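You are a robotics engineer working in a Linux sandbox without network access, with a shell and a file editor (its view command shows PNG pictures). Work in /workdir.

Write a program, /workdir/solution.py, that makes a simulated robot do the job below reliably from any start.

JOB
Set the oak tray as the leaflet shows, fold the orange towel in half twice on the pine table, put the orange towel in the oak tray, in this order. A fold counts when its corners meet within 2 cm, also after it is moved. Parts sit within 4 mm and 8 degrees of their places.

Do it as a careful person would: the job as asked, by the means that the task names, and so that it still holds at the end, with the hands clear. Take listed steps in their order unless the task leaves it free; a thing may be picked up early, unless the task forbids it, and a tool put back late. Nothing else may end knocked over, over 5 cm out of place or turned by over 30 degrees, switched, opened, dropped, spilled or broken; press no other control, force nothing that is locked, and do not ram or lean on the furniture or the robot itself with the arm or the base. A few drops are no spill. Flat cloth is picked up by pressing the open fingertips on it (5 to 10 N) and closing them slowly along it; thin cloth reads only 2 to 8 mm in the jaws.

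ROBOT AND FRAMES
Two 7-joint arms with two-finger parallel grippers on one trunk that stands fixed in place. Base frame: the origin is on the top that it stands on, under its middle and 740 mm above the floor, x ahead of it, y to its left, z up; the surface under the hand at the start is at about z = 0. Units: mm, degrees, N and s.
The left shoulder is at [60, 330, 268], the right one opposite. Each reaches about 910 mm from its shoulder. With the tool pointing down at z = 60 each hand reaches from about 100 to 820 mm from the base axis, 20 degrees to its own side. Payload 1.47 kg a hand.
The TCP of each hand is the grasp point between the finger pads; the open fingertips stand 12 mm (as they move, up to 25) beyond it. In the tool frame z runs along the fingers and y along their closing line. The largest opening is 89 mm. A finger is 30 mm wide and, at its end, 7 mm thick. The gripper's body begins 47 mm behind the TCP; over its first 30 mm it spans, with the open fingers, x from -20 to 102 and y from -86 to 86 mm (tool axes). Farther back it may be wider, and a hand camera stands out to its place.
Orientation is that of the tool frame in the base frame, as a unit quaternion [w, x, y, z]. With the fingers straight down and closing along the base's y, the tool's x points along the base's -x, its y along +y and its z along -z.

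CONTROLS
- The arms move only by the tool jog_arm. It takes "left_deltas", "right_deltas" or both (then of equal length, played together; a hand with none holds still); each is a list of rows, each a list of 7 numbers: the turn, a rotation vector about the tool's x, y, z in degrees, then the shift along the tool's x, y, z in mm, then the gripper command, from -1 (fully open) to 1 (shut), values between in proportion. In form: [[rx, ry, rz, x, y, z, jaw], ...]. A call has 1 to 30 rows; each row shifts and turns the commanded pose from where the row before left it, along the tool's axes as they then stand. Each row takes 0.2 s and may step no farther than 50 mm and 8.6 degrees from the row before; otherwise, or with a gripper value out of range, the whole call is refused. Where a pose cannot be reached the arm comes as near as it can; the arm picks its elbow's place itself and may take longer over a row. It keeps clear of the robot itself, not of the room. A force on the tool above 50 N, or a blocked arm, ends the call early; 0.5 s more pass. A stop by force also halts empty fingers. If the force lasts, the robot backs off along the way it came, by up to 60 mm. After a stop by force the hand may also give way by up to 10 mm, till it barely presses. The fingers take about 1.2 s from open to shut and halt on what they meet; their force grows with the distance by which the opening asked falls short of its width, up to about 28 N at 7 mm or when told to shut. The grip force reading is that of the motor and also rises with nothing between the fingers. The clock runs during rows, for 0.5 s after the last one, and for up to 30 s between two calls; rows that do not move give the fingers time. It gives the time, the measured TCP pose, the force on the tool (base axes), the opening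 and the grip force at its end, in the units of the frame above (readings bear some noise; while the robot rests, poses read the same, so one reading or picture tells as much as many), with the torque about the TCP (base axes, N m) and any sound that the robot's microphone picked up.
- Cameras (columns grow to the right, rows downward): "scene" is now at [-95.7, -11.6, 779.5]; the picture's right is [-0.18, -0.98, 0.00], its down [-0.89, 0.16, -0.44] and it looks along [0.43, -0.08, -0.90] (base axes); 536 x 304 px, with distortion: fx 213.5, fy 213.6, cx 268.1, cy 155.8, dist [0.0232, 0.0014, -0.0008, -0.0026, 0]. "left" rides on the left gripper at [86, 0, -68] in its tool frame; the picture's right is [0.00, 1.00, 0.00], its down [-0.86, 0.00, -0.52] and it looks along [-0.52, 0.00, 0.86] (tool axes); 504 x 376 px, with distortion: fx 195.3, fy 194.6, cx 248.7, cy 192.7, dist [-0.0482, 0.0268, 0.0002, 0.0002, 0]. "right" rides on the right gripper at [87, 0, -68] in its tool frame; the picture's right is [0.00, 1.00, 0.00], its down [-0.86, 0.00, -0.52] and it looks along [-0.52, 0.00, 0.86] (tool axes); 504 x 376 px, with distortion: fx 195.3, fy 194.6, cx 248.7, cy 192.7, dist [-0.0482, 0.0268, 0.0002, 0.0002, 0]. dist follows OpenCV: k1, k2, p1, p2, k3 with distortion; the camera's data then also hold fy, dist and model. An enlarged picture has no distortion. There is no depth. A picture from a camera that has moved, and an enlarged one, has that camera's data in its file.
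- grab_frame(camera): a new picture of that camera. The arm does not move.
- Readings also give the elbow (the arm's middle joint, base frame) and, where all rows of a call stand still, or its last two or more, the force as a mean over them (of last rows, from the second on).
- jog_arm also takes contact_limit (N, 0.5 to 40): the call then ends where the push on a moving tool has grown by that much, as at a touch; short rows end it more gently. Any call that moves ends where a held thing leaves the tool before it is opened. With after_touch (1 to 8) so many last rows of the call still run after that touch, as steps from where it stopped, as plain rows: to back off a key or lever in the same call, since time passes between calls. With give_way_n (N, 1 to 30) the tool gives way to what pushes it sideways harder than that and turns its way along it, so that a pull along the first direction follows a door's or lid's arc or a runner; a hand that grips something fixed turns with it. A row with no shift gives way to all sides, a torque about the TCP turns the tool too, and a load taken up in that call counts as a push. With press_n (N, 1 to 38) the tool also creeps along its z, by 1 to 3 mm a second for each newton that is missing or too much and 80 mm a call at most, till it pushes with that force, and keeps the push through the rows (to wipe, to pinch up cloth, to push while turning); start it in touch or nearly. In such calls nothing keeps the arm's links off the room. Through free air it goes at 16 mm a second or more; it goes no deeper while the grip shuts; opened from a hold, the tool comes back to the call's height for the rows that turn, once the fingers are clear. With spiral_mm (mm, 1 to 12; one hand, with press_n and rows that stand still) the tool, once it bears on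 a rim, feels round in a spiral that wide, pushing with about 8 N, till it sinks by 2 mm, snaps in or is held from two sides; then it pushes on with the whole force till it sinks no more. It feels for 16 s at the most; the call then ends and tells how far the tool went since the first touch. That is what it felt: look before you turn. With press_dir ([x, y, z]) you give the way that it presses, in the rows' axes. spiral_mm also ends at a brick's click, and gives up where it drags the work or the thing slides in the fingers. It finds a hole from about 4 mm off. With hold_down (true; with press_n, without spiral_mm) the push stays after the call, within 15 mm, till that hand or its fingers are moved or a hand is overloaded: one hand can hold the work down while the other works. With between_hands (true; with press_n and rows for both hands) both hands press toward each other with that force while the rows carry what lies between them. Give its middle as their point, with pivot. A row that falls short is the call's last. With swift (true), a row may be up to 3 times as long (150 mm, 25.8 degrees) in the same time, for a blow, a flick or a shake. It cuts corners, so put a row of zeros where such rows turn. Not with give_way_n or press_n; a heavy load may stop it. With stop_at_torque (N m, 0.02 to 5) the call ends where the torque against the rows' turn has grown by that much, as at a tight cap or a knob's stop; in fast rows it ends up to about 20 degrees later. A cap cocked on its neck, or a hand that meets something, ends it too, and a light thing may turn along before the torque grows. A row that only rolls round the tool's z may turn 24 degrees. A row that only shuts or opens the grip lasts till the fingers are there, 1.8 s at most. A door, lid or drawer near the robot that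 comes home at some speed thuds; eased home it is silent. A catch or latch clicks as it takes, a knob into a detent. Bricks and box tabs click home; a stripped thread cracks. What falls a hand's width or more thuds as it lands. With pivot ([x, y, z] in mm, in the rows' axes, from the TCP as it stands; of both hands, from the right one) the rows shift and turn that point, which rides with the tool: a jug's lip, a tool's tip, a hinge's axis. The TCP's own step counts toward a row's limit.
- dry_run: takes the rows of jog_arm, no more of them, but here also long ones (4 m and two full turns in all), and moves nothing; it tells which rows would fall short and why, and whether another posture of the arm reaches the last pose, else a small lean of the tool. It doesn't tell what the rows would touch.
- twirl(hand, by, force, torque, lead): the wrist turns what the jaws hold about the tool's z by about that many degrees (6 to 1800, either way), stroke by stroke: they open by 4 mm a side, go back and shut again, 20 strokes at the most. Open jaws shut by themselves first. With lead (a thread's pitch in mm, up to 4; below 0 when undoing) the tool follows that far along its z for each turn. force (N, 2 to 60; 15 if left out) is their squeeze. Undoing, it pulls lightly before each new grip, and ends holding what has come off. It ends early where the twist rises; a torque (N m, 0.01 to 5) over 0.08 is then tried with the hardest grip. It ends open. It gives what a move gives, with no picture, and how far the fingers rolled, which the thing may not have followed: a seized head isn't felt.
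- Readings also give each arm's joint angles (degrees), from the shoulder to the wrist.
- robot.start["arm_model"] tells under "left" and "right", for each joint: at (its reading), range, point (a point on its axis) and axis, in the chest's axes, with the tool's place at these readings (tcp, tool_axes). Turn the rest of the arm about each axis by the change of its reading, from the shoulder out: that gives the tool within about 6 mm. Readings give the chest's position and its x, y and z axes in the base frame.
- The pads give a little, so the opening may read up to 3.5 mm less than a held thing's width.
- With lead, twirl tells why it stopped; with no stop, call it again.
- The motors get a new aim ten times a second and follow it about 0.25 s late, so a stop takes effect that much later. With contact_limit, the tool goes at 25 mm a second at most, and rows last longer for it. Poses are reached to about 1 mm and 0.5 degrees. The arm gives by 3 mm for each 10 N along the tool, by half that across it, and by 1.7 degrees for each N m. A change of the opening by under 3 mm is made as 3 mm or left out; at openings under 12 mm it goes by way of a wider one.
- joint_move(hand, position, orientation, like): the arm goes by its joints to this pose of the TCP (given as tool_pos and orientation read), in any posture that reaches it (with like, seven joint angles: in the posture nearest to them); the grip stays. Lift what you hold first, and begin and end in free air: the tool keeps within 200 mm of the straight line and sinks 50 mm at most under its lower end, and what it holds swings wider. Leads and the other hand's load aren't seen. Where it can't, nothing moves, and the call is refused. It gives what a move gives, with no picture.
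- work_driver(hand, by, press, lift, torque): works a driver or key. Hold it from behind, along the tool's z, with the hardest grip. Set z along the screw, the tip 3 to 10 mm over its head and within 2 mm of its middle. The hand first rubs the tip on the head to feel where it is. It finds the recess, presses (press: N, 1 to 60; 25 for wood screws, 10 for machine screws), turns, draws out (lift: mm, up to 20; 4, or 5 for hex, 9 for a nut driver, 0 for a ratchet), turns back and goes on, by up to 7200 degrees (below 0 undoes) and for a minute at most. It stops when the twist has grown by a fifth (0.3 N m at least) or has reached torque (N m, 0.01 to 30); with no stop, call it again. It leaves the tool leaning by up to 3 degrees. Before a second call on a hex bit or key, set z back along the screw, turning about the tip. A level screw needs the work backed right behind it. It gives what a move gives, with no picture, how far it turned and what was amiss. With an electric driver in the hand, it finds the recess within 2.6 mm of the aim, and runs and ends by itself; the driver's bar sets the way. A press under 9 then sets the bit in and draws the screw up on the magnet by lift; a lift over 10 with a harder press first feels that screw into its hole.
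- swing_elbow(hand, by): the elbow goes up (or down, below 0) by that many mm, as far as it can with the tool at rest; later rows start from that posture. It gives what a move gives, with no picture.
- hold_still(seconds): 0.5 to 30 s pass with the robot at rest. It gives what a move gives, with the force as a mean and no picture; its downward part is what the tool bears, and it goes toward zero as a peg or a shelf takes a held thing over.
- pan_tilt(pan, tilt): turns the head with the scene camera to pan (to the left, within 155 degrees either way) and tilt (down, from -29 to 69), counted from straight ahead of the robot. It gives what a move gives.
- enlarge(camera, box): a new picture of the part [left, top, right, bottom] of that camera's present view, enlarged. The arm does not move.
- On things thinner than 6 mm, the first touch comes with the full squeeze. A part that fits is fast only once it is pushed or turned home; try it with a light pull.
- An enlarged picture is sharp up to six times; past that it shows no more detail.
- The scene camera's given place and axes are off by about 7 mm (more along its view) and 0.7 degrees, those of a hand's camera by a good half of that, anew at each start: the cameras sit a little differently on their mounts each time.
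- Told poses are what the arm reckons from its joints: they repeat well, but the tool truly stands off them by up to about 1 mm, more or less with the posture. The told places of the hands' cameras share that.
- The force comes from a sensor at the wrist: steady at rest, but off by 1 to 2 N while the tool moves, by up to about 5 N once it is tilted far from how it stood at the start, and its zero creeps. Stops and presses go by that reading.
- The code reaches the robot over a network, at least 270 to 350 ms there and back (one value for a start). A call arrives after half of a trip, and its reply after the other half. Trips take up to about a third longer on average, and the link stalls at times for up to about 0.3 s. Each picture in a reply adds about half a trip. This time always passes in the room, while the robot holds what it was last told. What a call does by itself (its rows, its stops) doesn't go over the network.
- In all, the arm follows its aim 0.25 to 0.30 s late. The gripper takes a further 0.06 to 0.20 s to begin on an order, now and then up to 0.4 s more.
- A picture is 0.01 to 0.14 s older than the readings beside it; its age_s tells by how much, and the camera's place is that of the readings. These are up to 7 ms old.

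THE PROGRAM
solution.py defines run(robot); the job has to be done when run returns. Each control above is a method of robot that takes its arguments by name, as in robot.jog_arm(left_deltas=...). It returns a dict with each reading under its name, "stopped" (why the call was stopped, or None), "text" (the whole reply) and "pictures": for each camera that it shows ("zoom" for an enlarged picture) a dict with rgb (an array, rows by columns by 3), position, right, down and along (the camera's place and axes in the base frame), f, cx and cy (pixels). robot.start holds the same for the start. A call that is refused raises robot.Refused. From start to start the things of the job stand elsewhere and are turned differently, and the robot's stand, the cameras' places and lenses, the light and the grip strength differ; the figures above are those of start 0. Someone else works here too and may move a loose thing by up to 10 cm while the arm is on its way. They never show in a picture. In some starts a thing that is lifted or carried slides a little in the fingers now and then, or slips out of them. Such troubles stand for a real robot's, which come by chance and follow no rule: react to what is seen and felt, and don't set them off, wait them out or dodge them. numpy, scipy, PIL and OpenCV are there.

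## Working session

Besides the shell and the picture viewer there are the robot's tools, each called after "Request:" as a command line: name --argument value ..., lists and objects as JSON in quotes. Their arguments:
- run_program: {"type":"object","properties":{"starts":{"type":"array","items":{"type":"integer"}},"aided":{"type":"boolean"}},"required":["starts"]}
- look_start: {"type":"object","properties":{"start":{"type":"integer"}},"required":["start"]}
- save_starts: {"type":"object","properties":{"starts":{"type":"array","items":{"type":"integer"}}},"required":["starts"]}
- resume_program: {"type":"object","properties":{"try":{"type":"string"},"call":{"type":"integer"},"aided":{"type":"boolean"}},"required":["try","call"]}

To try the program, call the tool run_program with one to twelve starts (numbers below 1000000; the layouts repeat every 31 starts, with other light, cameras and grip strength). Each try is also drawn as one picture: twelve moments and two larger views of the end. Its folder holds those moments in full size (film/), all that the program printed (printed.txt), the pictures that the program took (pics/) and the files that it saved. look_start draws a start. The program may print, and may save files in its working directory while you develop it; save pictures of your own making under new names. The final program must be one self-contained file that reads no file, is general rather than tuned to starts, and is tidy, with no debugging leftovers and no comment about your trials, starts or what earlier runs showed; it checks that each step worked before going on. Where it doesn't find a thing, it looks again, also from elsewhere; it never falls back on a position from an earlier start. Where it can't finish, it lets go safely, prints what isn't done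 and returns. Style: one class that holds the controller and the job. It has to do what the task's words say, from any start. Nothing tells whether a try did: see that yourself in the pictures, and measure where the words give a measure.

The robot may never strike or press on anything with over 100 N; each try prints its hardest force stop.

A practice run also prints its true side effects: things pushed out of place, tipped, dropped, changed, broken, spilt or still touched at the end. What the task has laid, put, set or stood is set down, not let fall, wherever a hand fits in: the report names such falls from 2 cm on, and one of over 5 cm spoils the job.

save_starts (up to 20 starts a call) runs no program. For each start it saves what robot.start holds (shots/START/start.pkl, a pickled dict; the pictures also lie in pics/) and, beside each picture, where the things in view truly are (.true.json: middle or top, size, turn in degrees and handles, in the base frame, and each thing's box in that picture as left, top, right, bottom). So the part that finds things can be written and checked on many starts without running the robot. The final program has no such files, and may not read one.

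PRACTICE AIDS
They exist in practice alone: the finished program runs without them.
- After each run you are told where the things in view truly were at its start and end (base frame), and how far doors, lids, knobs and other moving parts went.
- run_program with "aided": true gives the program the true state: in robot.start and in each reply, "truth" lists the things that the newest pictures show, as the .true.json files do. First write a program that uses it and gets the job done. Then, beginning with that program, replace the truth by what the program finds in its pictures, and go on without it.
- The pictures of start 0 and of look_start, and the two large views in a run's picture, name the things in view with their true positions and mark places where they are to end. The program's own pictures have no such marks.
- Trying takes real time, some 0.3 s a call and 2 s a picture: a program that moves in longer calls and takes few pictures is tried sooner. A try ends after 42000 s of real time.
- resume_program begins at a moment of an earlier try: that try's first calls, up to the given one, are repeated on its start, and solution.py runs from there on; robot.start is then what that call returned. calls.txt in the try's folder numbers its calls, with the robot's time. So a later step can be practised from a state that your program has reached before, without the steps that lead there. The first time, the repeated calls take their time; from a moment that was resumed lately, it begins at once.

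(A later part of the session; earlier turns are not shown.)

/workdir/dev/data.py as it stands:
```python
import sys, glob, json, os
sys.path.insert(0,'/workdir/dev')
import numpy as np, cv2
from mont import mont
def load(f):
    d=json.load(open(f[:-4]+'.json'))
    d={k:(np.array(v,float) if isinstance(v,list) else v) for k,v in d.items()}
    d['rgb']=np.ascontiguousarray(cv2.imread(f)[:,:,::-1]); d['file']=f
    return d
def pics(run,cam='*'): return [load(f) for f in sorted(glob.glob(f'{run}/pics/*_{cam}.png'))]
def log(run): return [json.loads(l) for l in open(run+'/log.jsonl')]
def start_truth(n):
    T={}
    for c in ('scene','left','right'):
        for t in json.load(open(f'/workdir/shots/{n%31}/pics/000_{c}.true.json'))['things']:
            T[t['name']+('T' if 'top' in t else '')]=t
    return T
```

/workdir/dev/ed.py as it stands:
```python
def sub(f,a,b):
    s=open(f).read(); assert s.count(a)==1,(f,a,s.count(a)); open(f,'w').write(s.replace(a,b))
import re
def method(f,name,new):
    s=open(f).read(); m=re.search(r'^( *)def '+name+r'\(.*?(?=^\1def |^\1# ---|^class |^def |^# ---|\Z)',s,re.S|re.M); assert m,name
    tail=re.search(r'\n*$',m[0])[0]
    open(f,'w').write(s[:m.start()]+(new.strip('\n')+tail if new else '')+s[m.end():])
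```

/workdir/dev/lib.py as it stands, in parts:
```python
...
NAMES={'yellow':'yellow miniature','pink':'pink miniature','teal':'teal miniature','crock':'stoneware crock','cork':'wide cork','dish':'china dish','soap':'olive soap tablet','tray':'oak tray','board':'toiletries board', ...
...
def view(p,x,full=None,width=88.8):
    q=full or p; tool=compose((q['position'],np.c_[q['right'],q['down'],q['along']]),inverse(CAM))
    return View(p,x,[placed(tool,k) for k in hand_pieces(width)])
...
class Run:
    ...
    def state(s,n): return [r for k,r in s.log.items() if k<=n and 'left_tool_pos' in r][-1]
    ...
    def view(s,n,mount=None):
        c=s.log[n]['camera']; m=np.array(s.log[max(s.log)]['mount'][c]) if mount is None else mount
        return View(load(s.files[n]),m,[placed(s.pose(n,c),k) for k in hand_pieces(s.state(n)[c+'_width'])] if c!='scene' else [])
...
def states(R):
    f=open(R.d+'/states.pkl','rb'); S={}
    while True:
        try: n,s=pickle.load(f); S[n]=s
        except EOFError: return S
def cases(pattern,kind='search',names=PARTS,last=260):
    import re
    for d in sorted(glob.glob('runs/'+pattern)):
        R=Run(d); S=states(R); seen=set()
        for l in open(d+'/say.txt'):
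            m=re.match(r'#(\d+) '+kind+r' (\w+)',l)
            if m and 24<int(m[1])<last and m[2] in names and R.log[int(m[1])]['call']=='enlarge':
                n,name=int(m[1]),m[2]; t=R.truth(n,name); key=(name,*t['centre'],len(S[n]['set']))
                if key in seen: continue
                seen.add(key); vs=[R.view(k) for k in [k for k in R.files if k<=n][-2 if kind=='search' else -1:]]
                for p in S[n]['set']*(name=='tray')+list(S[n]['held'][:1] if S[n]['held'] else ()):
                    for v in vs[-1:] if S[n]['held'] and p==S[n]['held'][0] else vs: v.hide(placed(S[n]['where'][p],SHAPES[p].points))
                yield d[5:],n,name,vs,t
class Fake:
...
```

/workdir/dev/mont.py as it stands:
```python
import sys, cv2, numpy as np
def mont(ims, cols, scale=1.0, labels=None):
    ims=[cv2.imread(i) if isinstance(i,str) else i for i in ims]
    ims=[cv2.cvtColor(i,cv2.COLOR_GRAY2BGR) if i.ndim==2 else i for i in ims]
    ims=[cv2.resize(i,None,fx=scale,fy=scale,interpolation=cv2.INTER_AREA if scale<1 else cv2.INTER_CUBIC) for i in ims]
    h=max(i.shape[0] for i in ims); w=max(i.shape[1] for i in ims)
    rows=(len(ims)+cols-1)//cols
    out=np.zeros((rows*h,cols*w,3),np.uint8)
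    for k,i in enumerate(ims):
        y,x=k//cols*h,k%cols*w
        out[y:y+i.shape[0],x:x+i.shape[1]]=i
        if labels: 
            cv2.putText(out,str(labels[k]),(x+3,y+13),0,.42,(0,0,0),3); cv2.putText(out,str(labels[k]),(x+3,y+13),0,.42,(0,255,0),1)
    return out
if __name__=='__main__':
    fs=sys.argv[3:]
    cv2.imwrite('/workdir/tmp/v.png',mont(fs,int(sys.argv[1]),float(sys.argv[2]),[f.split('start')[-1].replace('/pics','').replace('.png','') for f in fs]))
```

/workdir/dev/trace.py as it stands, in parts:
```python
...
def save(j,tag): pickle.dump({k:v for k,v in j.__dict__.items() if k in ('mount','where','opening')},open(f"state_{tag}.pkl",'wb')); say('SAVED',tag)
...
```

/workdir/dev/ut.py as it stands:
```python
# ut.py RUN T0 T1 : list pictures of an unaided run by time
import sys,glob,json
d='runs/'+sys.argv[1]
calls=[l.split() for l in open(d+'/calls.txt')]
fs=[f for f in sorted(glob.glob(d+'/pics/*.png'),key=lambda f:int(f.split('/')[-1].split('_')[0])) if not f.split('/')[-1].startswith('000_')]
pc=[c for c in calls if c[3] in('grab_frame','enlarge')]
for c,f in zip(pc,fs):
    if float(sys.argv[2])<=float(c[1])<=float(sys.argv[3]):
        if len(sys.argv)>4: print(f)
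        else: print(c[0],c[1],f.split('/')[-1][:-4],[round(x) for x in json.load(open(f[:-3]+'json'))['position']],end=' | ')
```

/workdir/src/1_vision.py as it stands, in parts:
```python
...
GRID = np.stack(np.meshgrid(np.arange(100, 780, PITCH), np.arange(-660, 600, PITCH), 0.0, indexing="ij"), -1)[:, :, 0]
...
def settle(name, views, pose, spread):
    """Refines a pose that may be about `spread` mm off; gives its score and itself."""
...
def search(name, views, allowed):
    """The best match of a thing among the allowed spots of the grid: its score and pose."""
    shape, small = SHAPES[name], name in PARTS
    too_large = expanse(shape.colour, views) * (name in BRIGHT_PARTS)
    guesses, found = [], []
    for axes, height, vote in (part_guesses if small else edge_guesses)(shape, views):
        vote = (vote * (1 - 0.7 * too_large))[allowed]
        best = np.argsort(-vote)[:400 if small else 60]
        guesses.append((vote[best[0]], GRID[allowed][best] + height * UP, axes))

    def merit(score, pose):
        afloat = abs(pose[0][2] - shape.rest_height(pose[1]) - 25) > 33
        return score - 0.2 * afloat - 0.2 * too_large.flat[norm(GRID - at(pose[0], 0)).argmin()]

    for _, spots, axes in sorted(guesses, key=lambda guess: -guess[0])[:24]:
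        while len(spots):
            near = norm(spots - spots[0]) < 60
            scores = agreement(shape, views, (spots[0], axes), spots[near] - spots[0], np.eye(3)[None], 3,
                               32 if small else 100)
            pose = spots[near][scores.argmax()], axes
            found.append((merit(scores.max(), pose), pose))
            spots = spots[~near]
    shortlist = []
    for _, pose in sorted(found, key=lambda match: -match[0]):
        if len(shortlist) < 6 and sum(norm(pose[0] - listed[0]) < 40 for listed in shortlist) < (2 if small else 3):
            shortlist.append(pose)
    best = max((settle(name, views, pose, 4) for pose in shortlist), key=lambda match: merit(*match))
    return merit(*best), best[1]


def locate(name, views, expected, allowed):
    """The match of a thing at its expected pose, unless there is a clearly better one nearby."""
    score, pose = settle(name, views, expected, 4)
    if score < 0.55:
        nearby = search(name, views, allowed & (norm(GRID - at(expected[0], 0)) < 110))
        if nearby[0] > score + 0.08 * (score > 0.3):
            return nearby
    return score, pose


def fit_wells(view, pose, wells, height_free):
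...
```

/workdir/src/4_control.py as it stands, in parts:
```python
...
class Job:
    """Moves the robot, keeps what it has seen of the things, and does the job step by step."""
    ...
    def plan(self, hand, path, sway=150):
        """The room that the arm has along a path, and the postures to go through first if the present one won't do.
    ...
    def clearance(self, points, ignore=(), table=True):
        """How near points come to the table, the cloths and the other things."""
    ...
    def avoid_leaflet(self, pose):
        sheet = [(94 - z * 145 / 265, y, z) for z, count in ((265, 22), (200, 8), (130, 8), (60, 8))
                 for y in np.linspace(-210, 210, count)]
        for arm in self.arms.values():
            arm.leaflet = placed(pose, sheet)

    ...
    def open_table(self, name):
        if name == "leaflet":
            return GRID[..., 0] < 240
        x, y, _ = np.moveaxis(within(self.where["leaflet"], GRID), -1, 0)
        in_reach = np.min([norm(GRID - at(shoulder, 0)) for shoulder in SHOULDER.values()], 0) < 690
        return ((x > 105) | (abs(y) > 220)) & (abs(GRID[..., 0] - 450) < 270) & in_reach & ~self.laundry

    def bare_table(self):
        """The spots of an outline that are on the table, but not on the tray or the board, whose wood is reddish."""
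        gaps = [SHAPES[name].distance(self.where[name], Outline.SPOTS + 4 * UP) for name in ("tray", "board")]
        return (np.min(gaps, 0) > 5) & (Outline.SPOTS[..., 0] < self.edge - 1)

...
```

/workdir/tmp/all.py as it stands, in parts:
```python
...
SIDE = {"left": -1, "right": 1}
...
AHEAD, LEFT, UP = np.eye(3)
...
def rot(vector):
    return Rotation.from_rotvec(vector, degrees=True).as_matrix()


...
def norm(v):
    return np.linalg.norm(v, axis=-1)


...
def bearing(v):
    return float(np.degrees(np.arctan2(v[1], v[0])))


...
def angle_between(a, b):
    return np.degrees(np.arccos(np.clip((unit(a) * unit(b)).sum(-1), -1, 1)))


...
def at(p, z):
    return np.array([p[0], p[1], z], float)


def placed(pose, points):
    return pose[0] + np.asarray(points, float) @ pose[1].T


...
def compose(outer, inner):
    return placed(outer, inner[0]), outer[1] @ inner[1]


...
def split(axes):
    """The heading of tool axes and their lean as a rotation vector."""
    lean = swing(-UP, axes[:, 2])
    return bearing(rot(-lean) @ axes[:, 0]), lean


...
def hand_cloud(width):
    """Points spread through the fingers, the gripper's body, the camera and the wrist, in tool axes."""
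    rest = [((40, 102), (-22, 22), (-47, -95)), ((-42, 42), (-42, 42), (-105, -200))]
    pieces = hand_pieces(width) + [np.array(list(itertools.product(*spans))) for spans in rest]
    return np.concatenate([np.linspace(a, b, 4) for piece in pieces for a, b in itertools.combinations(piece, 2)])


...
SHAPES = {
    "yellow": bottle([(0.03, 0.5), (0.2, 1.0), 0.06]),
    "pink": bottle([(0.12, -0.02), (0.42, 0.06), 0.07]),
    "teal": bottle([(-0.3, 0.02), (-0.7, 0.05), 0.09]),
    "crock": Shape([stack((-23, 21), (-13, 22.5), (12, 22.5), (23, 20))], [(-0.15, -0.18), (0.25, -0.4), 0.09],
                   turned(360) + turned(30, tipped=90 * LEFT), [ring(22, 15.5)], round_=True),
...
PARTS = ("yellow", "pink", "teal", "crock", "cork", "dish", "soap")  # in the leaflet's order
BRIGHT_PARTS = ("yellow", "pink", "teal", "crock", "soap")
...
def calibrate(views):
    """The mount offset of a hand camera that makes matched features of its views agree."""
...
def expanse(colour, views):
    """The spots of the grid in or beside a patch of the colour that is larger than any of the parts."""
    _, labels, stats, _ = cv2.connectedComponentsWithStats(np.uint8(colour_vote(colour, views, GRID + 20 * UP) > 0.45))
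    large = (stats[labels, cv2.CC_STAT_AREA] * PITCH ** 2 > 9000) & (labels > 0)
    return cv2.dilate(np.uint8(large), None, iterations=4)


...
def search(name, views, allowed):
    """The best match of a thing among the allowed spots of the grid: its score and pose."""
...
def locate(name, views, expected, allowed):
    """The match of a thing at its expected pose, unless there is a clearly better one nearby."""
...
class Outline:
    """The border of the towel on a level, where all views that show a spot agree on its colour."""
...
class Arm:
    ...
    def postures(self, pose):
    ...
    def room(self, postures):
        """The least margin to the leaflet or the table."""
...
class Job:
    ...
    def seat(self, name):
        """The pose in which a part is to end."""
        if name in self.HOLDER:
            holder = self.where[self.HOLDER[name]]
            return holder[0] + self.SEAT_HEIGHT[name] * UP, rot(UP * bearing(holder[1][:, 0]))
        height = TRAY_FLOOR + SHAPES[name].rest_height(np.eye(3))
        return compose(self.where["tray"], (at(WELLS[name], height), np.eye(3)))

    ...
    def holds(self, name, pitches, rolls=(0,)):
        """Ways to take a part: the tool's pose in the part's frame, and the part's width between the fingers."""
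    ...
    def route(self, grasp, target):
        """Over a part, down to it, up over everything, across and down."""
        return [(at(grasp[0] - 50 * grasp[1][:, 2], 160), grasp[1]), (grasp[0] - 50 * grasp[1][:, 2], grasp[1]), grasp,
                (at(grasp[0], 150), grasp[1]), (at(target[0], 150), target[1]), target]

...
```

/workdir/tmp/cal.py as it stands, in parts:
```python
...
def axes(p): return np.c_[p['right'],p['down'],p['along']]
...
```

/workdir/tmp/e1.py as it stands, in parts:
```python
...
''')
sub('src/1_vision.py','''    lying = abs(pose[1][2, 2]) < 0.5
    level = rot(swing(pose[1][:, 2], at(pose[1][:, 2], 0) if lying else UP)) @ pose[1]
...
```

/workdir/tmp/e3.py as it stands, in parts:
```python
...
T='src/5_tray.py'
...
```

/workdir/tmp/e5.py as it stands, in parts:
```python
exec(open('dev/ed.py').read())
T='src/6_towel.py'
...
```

```bash
cd /workdir; python3 dev/ut.py 105_start5007 400 470; echo; cat > dev/un.py <<'E'
# helpers for unaided runs
def upics(d):
    calls=[l.split() for l in open(d+'/calls.txt')]
    fs=[f for f in sorted(glob.glob(d+'/pics/*.png'),key=lambda f:int(f.split('/')[-1].split('_')[0])) if not f.split('/')[-1].startswith('000_')]
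    return [(int(c[0]),float(c[1]),f) for c,f in zip([c for c in calls if c[3] in('grab_frame','enlarge')],fs)]
def umount(d,h):
    import os
    c=f'tmp/mount_{d[5:]}_{h}.npy'
    if not os.path.exists(c):
        fs=[f for _,_,f in upics(d) if f.endswith(h+'.png')][:9]; np.save(c,calibrate([view(load(f),np.zeros(6)) for f in fs[:1]+fs[2:]]))
    return np.load(c)
def usurvey(d):
    V={h:[view(load(f),umount(d,h)) for f in [f for _,_,f in upics(d) if f.endswith(h+'.png')][1:9]] for h in SIDE}
    j=Job(Fake()); near=V['right'][2:]+V['left'][3:5]
    j.laundry=cv2.dilate(expanse(SHAPES["yellow"].colour, near), None, iterations=3) > 0
    for n in ('leaflet','tray','board'):
        s,j.where[n]=search(n,near,j.open_table(n)); print(n,round(s,2),j.where[n][0],round(bearing(j.where[n][1][:,0]),1))
    j.avoid_leaflet(j.where['leaflet']); j.edge=740; j.cloth=Outline(V["left"][1:4], 12, j.bare_table()).inside
    return j
E
cat > tmp/s11.py <<'E'
exec(open("dev/lib.py").read()); exec(open("dev/un.py").read())
d='runs/105_start5007'; j=usurvey(d)
for p in PARTS[:-1]: j.where[p]=j.seat(p)
U=[u for u in upics(d) if u[1]>430]; i=[k for k,u in enumerate(U) if 'zoom' in u[2]][0]
vs=[view(load(U[k][2]),umount(d,'right'),load(U[k+1][2])) for k in (i,i+2)]
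s,e=locate('soap',vs,(np.array([329,-265,19.]),np.eye(3)),j.open_table('soap')); print(s,e[0],e[1].T.round(2).tolist()); j.where['soap']=e
R=Run('102_start626'); S=states(R); j.last=R.state([k for k in S if 'dish' in S[k]['set']][3])
pickle.dump((j.where,j.cloth),open('tmp/w5007.pkl','wb'))
for hold,w in j.holds('soap',[0,-18,18,-35,35]):
    g=compose(e,hold)
    gap=min(j.clearance(placed(g,hand_cloud(x)),['soap']) for x in (w,w+16))
    print(int(w),g[1][:,2],g[1][:,0],'gap',round(gap,1),[round(j.plan(h,j.route(g,g))[0]) for h in SIDE],[round(j.arms['right'].room(P).max()) if len(P:=j.arms['right'].postures(q)) else None for q in j.route(g,g)[:3]])
E
python3 tmp/s11.py
```

```text
219 406.1 252_zoom [712, -259, 218] | 220 406.6 254_right [712, -259, 218] | 222 411.8 256_zoom [688, -61, 218] | 223 412.3 257_right [688, -61, 218] | 225 416.7 259_zoom [342, -164, 220] | 226 417.1 260_right [342, -164, 220] | 228 422.5 262_zoom [363, -362, 218] | 229 423.0 263_right [363, -362, 218] | 231 425.6 265_zoom [366, -360, 218] | 232 426.1 266_right [366, -360, 218] | 234 431.3 269_zoom [345, -163, 218] | 235 431.8 270_right [345, -163, 218] | 239 438.2 274_zoom [344, -163, 218] | 240 438.7 275_right [344, -163, 218] | 242 443.9 277_zoom [366, -361, 220] | 243 444.4 278_right [366, -360, 220] | 245 446.2 280_zoom [367, -360, 219] | 246 446.7 281_right [367, -360, 219] | 248 451.9 283_zoom [345, -163, 218] | 249 452.4 284_right [345, -163, 218] | 253 458.8 289_zoom [345, -163, 217] | 254 459.3 290_right [345, -163, 217] | 256 464.5 292_zoom [367, -361, 217] | 257 465.0 293_right [367, -361, 217] | 259 466.9 295_zoom [365, -361, 218] | 260 467.4 296_right [365, -361, 218] | 
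leaflet 0.48 [166.2 -33.6   0. ] -1.4
tray 0.54 [ 582.  -256.8   -0.7] 90.9
board 0.32 [ 340.7 -150.7    0. ] -0.2
0.8730592727661133 [ 329.4 -265.7   19.2] [[1.0, -0.06, 0.0], [0.06, 1.0, 0.0], [0.0, 0.0, 1.0]]
55 [ 0.  0. -1.] [ 1.  -0.1  0. ] gap 12.2 [4, 20] [39, 39, 39]
55 [-0.3  0.  -1. ] [ 0.9 -0.1 -0.3] gap 9.4 [-8, 34] [39, 39, 39]
55 [ 0.3 -0.  -1. ] [ 0.9 -0.1  0.3] gap 9.4 [8, 4] [39, 39, 39]
55 [-0.6  0.  -0.8] [ 0.8 -0.  -0.6] gap -1.4 [-62, 36] [39, 39, 39]
55 [ 0.6 -0.  -0.8] [ 0.8 -0.   0.6] gap 7.5 [-29, -177] [None, None, -20]
33 [ 0.  0. -1.] [0.1 1.  0. ] gap 12.2 [4, 21] [39, 39, 39]
33 [-0.  -0.3 -1. ] [ 0.1  0.9 -0.3] gap 9.4 [13, 27] [39, 39, 39]
33 [ 0.   0.3 -1. ] [0.1 0.9 0.3] gap 9.4 [-58, 18] [39, 39, 39]
33 [-0.  -0.6 -0.8] [ 0.   0.8 -0.6] gap 7.5 [15, 34] [39, 39, 39]
33 [ 0.   0.6 -0.8] [0.  0.8 0.6] gap 7.5 [-122, 19] [39, 39, 39]
55 [ 0.  0. -1.] [-1.   0.1  0. ] gap 12.2 [4, 20] [39, 39, 39]
55 [ 0.3 -0.  -1. ] [-0.9  0.1 -0.3] gap -7.5 [8, 4] [39, 39, 39]
55 [-0.3  0.  -1. ] [-0.9  0.1  0.3] gap 9.4 [-8, 36] [39, 39, 39]
55 [ 0.6 -0.  -0.8] [-0.8  0.  -0.6] gap -8.5 [-29, -98] [None, None, -20]
55 [-0.6  0.  -0.8] [-0.8  0.   0.6] gap 7.5 [-67, 34] [39, 39, 39]
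33 [ 0.  0. -1.] [-0.1 -1.   0. ] gap 12.2 [4, 18] [39, 39, 39]
33 [ 0.   0.3 -1. ] [-0.1 -0.9 -0.3] gap 9.4 [-59, 16] [39, 39, 39]
33 [-0.  -0.3 -1. ] [-0.1 -0.9  0.3] gap 9.4 [13, 17] [39, 39, 39]
33 [ 0.   0.6 -0.8] [-0.  -0.8 -0.6] gap 7.5 [-122, 18] [39, 39, 39]
33 [-0.  -0.6 -0.8] [-0.  -0.8  0.6] gap 7.5 [15, 17] [39, 39, 39]
```

```bash
cd /workdir; sed -i 's/^    return j$/    j.near=near; return j/' dev/un.py; cat > tmp/s12.py <<'E'
exec(open("dev/lib.py").read()); exec(open("dev/un.py").read())
d='runs/105_start5007'; j=usurvey(d)
s,e=search('soap',j.near,j.open_table('soap')); print(s,e[0],e[1].T.round(2).tolist())
U=[u for u in upics(d) if u[1]>416]
for i in range(0,24,4):
    vs=[view(load(U[k][2]),umount(d,'right'),load(U[k+1][2])) for k in (i,i+2)]
    s,e=locate('soap',vs,e,j.open_table('soap')); print(s,e[0],e[1].T.round(2).tolist())
E
python3 tmp/s12.py;  python3 dev/mont.py 4 0.7 $(python3 dev/ut.py 105_start5007 400 440 f | head -12)
```

```text
leaflet 0.48 [166.2 -33.6   0. ] -1.4
tray 0.54 [ 582.  -256.8   -0.7] 90.9
board 0.32 [ 340.7 -150.7    0. ] -0.2
0.4759377823736434 [ 325.4 -265.3   18.4] [[-0.42, -0.27, -0.87], [-0.15, 0.96, -0.23], [0.9, 0.03, -0.44]]
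0.7234887480735779 [ 329.3 -264.5   19.4] [[0.57, -0.29, -0.77], [0.01, 0.94, -0.35], [0.82, 0.19, 0.54]]
0.7085076570510864 [ 329.4 -264.4   20.5] [[0.54, -0.29, -0.79], [-0.0, 0.94, -0.35], [0.84, 0.19, 0.5]]
0.7155735492706299 [ 329.3 -264.5   20. ] [[0.56, -0.29, -0.78], [-0.0, 0.94, -0.35], [0.83, 0.2, 0.52]]
0.7010719180107117 [ 329.5 -264.1   20.8] [[0.53, -0.28, -0.8], [-0.0, 0.94, -0.33], [0.85, 0.18, 0.5]]
0.7152807712554932 [ 329.3 -264.7   19.5] [[0.59, -0.27, -0.76], [-0.01, 0.94, -0.34], [0.81, 0.2, 0.55]]
0.7041029930114746 [ 329.3 -264.7   20. ] [[0.55, -0.27, -0.79], [0.01, 0.95, -0.32], [0.84, 0.17, 0.52]]
```

View /workdir/tmp/v.png

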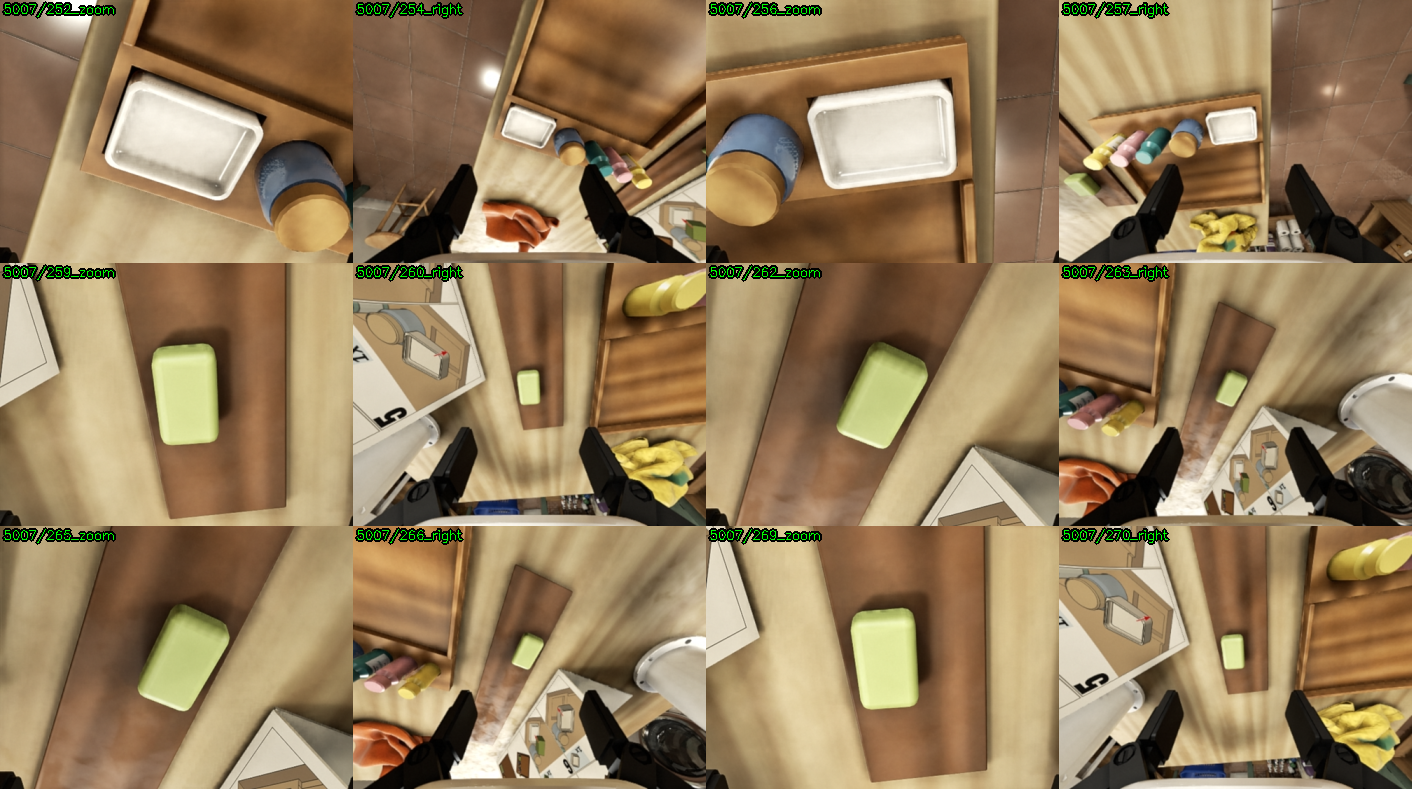

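```bash
cd /workdir; cat > tmp/e6.py <<'E'
exec(open('dev/ed.py').read())
V='src/1_vision.py'
method(V,'locate','''
def locate(name, views, expected, allowed):
    """The match of a thing at its expected pose. One that is weak or not upright has to hold against others nearby."""
    score, pose = settle(name, views, expected, 4)
    if score < 0.55 or angle_between(pose[1][:, 2], UP) > 2:
        rival = search(name, views, allowed & (norm(GRID - at(expected[0], 0)) < 110))
        if rival[0] > score + 0.08 * (score > 0.3 and norm(rival[1][0] - pose[0]) > 10):
            return rival
    return score, pose
''')
sub(V,'''        if len(shortlist) < 6 and sum(norm(pose[0] - listed[0]) < 40 for listed in shortlist) < (2 if small else 3):
''','''        alike = sum(norm(pose[0] - position) < 40 and np.allclose(pose[1][2], axes[2]) for position, axes in shortlist)
        if len(shortlist) < 8 and alike < (2 if small else 3):
''')
E
python3 tmp/e6.py; cat > tmp/s13.py <<'E'
exec(open("dev/lib.py").read())
rng=np.random.default_rng(1); allowed=(abs(GRID[...,0]-470)<200); N=bad=0; t0=time.time()
for d,n,name,vs,t in cases(sys.argv[1],'locate',last=300):
    R=Run(d); vs=[R.view(k) for k in [k for k in R.files if k<=n and R.log[k]['call']=='enlarge'][-2:]]
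    print(d,n,name); break
E
grep -h "locate\|search" runs/102_start640/say.txt | sed -n '12,22p' | cut -c1-150; sed -n '/def _loc\|search\|locate/p' dev/trace.py | cut -c1-200
```

```text
#34 search tray .57 ([570,-187,-.20] y86 t0) err [-.20,-2.2] -.28 0
#40 search tray .54 ([570,-187,.03] y86 t0) err [.40,-2.1] -.18 0
#46 search yellow .68 ([416,87,37] y0 t0) err [1.0,-.50,1.2]  0
#64 search yellow .58 ([471,-89,44] y-4 t0) err [.60,-.60,1.8]  0
#70 search tray .56 ([570,-187,.07] y86 t0) err [.30,-2.1] -.31 0
#76 search pink .74 ([350,167,44] y0 t0) err [.70,-.50,.30]  0
#90 search pink .47 ([357,184,28.7] y-81 t59) err [7.4,-27.8,13.7]  90
#96 search pink .77 ([351,212,15.7] y100 t90) err [.90,.00,.70]  90
#104 search pink .79 ([350,213,17.3] y100 t90) err [-.10,.90,2.3]  90
#112 search tray .57 ([570,-187,.63] y86 t0) err [-.10,-1.9] -.40 0
#135 search pink .66 ([483,82,37] y45 t0) err [.60,-.50,1.1]  0
for _k in ('search','locate'): _wrap(globals(),_k,lambda r,n,v,*a:(say('search' if len(v)>1 else 'refine',n,r[0],r[1],*(_err(n,r[1]) or ())),_draw('search',SHAPES[n],v,r[1])))
```

```bash
cd /workdir; cat > tmp/s13.py <<'E'
exec(open("dev/lib.py").read())
rng=np.random.default_rng(1); allowed=(abs(GRID[...,0]-480)<230); N=bad=0; t0=time.time()
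for d,n,name,vs,t in cases(sys.argv[1],'search',names=BRIGHT_PARTS,last=330):
    if time.time()-t0>530: break
    c=np.array(t['centre']); up=t['tilt']<45
    if c[2]==42 and rng.random()<.7: continue
    wrong=(c+rng.normal(size=3)*2,rot(UP*(t['yaw']+rng.normal()*8))@rot(LEFT*90*up))
    s,p=locate(name,vs,wrong,allowed); tilt=angle_between(p[1][:,2],UP); N+=1
    if norm(p[0]-c)>5 or abs(tilt-t['tilt'])>7: bad+=1; print(d,n,name,round(s,2),p[0]-c,round(tilt),t['tilt'],c,flush=True)
print(N,bad,time.time()-t0)
E
(python3 tmp/s13.py '102*' > tmp/o1.txt 2>&1 & python3 tmp/s13.py '095*' > tmp/o2.txt 2>&1; wait); cat tmp/o1.txt tmp/o2.txt | cut -c1-150
```

```text
0 0 0.8641986846923828
0 0 0.6828415393829346
```

```bash
cd /workdir; python3 tmp/s12.py | tail -7; python3 dev/ut.py 105_start5008 480 1900 | tr '|' '\n' | grep left | awk '{printf "%s %s %s| ",$1,$2,$3}'
```

```text
0.4759377823736434 [ 325.4 -265.3   18.4] [[-0.42, -0.27, -0.87], [-0.15, 0.96, -0.23], [0.9, 0.03, -0.44]]
0.8306000828742981 [ 329.4 -265.1   20.5] [[-1.0, 0.05, 0.0], [-0.05, -1.0, 0.0], [0.0, 0.0, 1.0]]
0.8270566463470459 [ 329.2 -265.2   20.3] [[-1.0, 0.06, 0.0], [-0.06, -1.0, 0.0], [0.0, 0.0, 1.0]]
0.8232917189598083 [ 329.3 -265.2   20. ] [[-1.0, 0.05, 0.0], [-0.05, -1.0, 0.0], [0.0, 0.0, 1.0]]
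0.8199914693832397 [ 329.3 -265.1   20.2] [[-1.0, 0.06, 0.0], [-0.06, -1.0, 0.0], [0.0, 0.0, 1.0]]
0.8263716697692871 [ 329.4 -265.1   20. ] [[-1.0, 0.06, 0.0], [-0.06, -1.0, 0.0], [0.0, 0.0, 1.0]]
0.8217733502388 [ 329.2 -265.2   20.1] [[-1.0, 0.06, 0.0], [-0.06, -1.0, 0.0], [0.0, 0.0, 1.0]]
262 484.1 297_left| 264 489.7 300_left| 304 582.5 343_left| 306 588.1 345_left| 313 601.1 352_left| 315 606.7 354_left| 351 686.4 393_left| 353 692.1 395_left| 383 760.0 427_left| 385 765.5 429_left| 392 779.0 436_left| 394 784.6 438_left| 425 842.8 470_left| 427 848.4 473_left| 429 850.6 475_left| 431 856.2 477_left| 468 932.5 515_left| 470 938.1 517_left| 487 992.0 536_left| 489 997.5 538_left| 522 1083.6 572_left| 524 1089.1 574_left| 531 1101.7 582_left| 533 1107.0 584_left| 574 1184.6 626_left| 576 1190.2 628_left| 593 1234.2 646_left| 595 1239.8 648_left| 626 1300.4 680_left| 628 1306.5 682_left| 630 1309.3 684_left| 632 1315.0 686_left| 634 1318.6 688_left| 636 1324.1 690_left| 661 1389.4 716_left| 663 1395.7 718_left| 665 1397.9 720_left| 667 1403.6 722_left| 704 1481.7 760_left| 706 1487.0 762_left| 747 1569.7 804_left| 749 1576.0 806_left| 791 1656.3 849_left| 793 1661.7 851_left| 833 1750.1 892_left| 835 1755.6 894_left| 842 1769.1 902_left| 844 1774.7 904_left| 873 1832.8 933_left| 875 1838.1 935_left| 890 1877.9 951_left| 892 1883.4 953_left| 
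```

```bash
cd /workdir; python3 - <<'E'
s=open('dev/lib.py').read()
s=s.replace(" and R.log[int(m[1])]['call']=='enlarge':",":").replace("[k for k in R.files if k<=n][-2 if","[k for k in R.files if k<=n and R.log[k]['call']=='enlarge'][-2 if").replace("24<int(m[1])<last","42<int(m[1])<last")
open('dev/lib.py','w').write(s)
E
P=runs/105_start5008/pics; python3 dev/mont.py 5 0.6 $(for n in 297 343 354 393 427 436 470 515 536 572 582 626 646 680 684 716 720 760 804 849; do echo $P/${n}_left.png; done); (python3 tmp/s13.py '102*' > tmp/o1.txt 2>&1 & python3 tmp/s13.py '095*' > tmp/o2.txt 2>&1; wait); cat tmp/o1.txt tmp/o2.txt | cut -c1-150
```

```text
102_start637 208 soap 0.19 [-17.9 -75.1   6.9] 0 0 [ 306. -113.   19.]
102_start640 90 pink 0.45 [-4.9  5.4 -8.3] 32 90 [350. 212.  15.]
82 2 94.11764907836914
095_start623 64 crock 0.04 [ 63.7 -89.    3.4] 90 0 [ 409. -133.   23.]
095_start623 100 pink 0.5 [0.6 0.1 7.1] 0 180 [541.  21.  36.]
095_start637 245 soap 0.0 [-1.3  3.3 -2.2] 90 0 [ 306. -113.   19.]
095_start640 290 soap 0.67 [0.5 0.4 4.1] 65 0 [437.  47.  11.]
96 4 110.8721764087677
```

View /workdir/tmp/v.png

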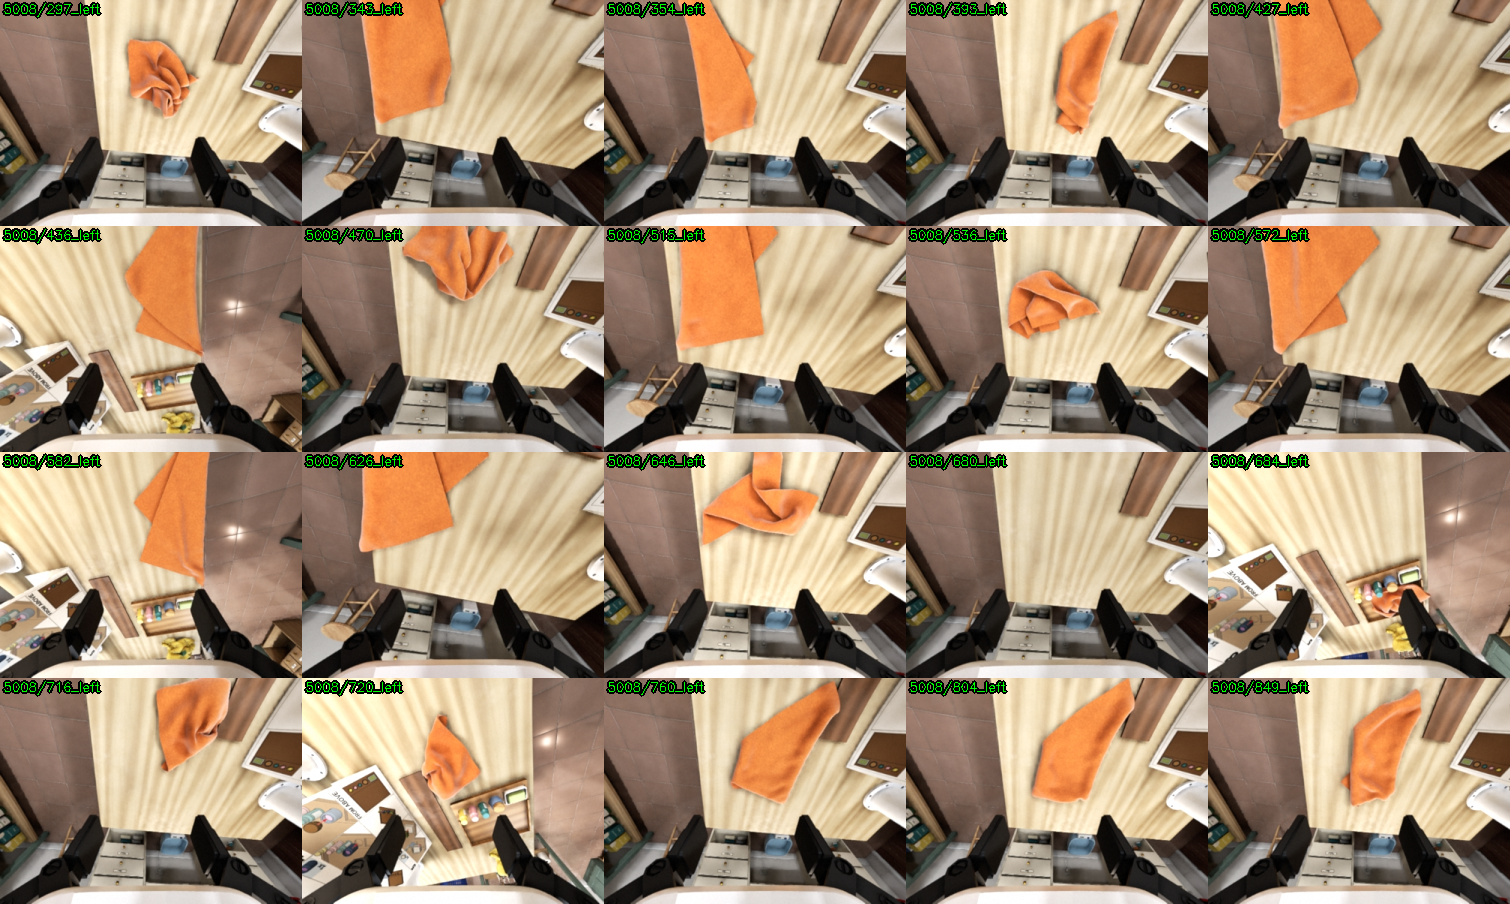

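```bash
cd /workdir; grep -h "pink\|Setback" runs/095_start623/say.txt | head -14 | cut -c1-150; cat > tmp/s14.py <<'E'
exec(open("dev/lib.py").read())
import os
for d in sorted(glob.glob('runs/*'))[60:]:
    if not os.path.exists(d+'/log.jsonl'): continue
    L=log(d); last={}; flips={}
    for r in L:
        for t in r.get('truth',[]):
            if t['name'] in [NAMES[k] for k in PARTS]:
                last[t['name']]=t
                if t['tilt']>120: flips.setdefault(t['name'],(r.get('n'),t['centre']))
    if flips: print(d,flips,'END',[(k,last[k]['tilt'],last[k]['centre']) for k in flips])
E
python3 tmp/s14.py
```

```text
#28 search pink .40 ([356,105,13.6] y-80 t90) err [-1.7,-.30,-.40]  90
#76 search pink .51 ([358,104,16.3] y-80 t90) err [.00,-1.1,2.3]  90
#76 seated pink False ([164,-413,-25.7] y102 t90)
#76 choose pink left ([360,87,29.6] y95 t135) 28.9 ([531,10.6,53] y-135 t135)
#80 refine pink .53 [-.09,.43,.00] .40 err [-.10,-.70,2.3]  90
#82 refine pink .52 [-.56,-.02,.00] .30 err [-.50,-1.1,2.3]  90
#100 search pink .50 ([542,21.0,43] y45 t0) err [.60,.00,7.1]  180
#100 seated pink False ([-22.5,-337,1.1] y-133 t0)
#106 seated pink False ([-22.4,-337,1.1] y-133 t0)
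#106 choose pink right ([542,21.0,66] y66 t180) 28.9 ([507,-315,65] y79 t180)
#108 refine pink .54 [.02,-.65,.00] .00 err [.60,-.60,7.1]  180
#110 refine pink .53 [.25,.05,.00] .00 err [.80,.10,7.1]  180
#125 search pink .41 ([508,-316,48] y58 t0) err [.90,.10,6.5]  180
#125 refine pink .41 [.48,-1.3,6.5] .00 err [.90,.10,6.5]  180
runs/081_start116 {'pink miniature': (87, [440.0, 81.0, 101.0])} END [('pink miniature', 180, [645.0, -341.0, 42.0])]
runs/095_start623 {'pink miniature': (85, [495.0, 42.0, 144.0])} END [('pink miniature', 180, [507.0, -316.0, 42.0])]
```

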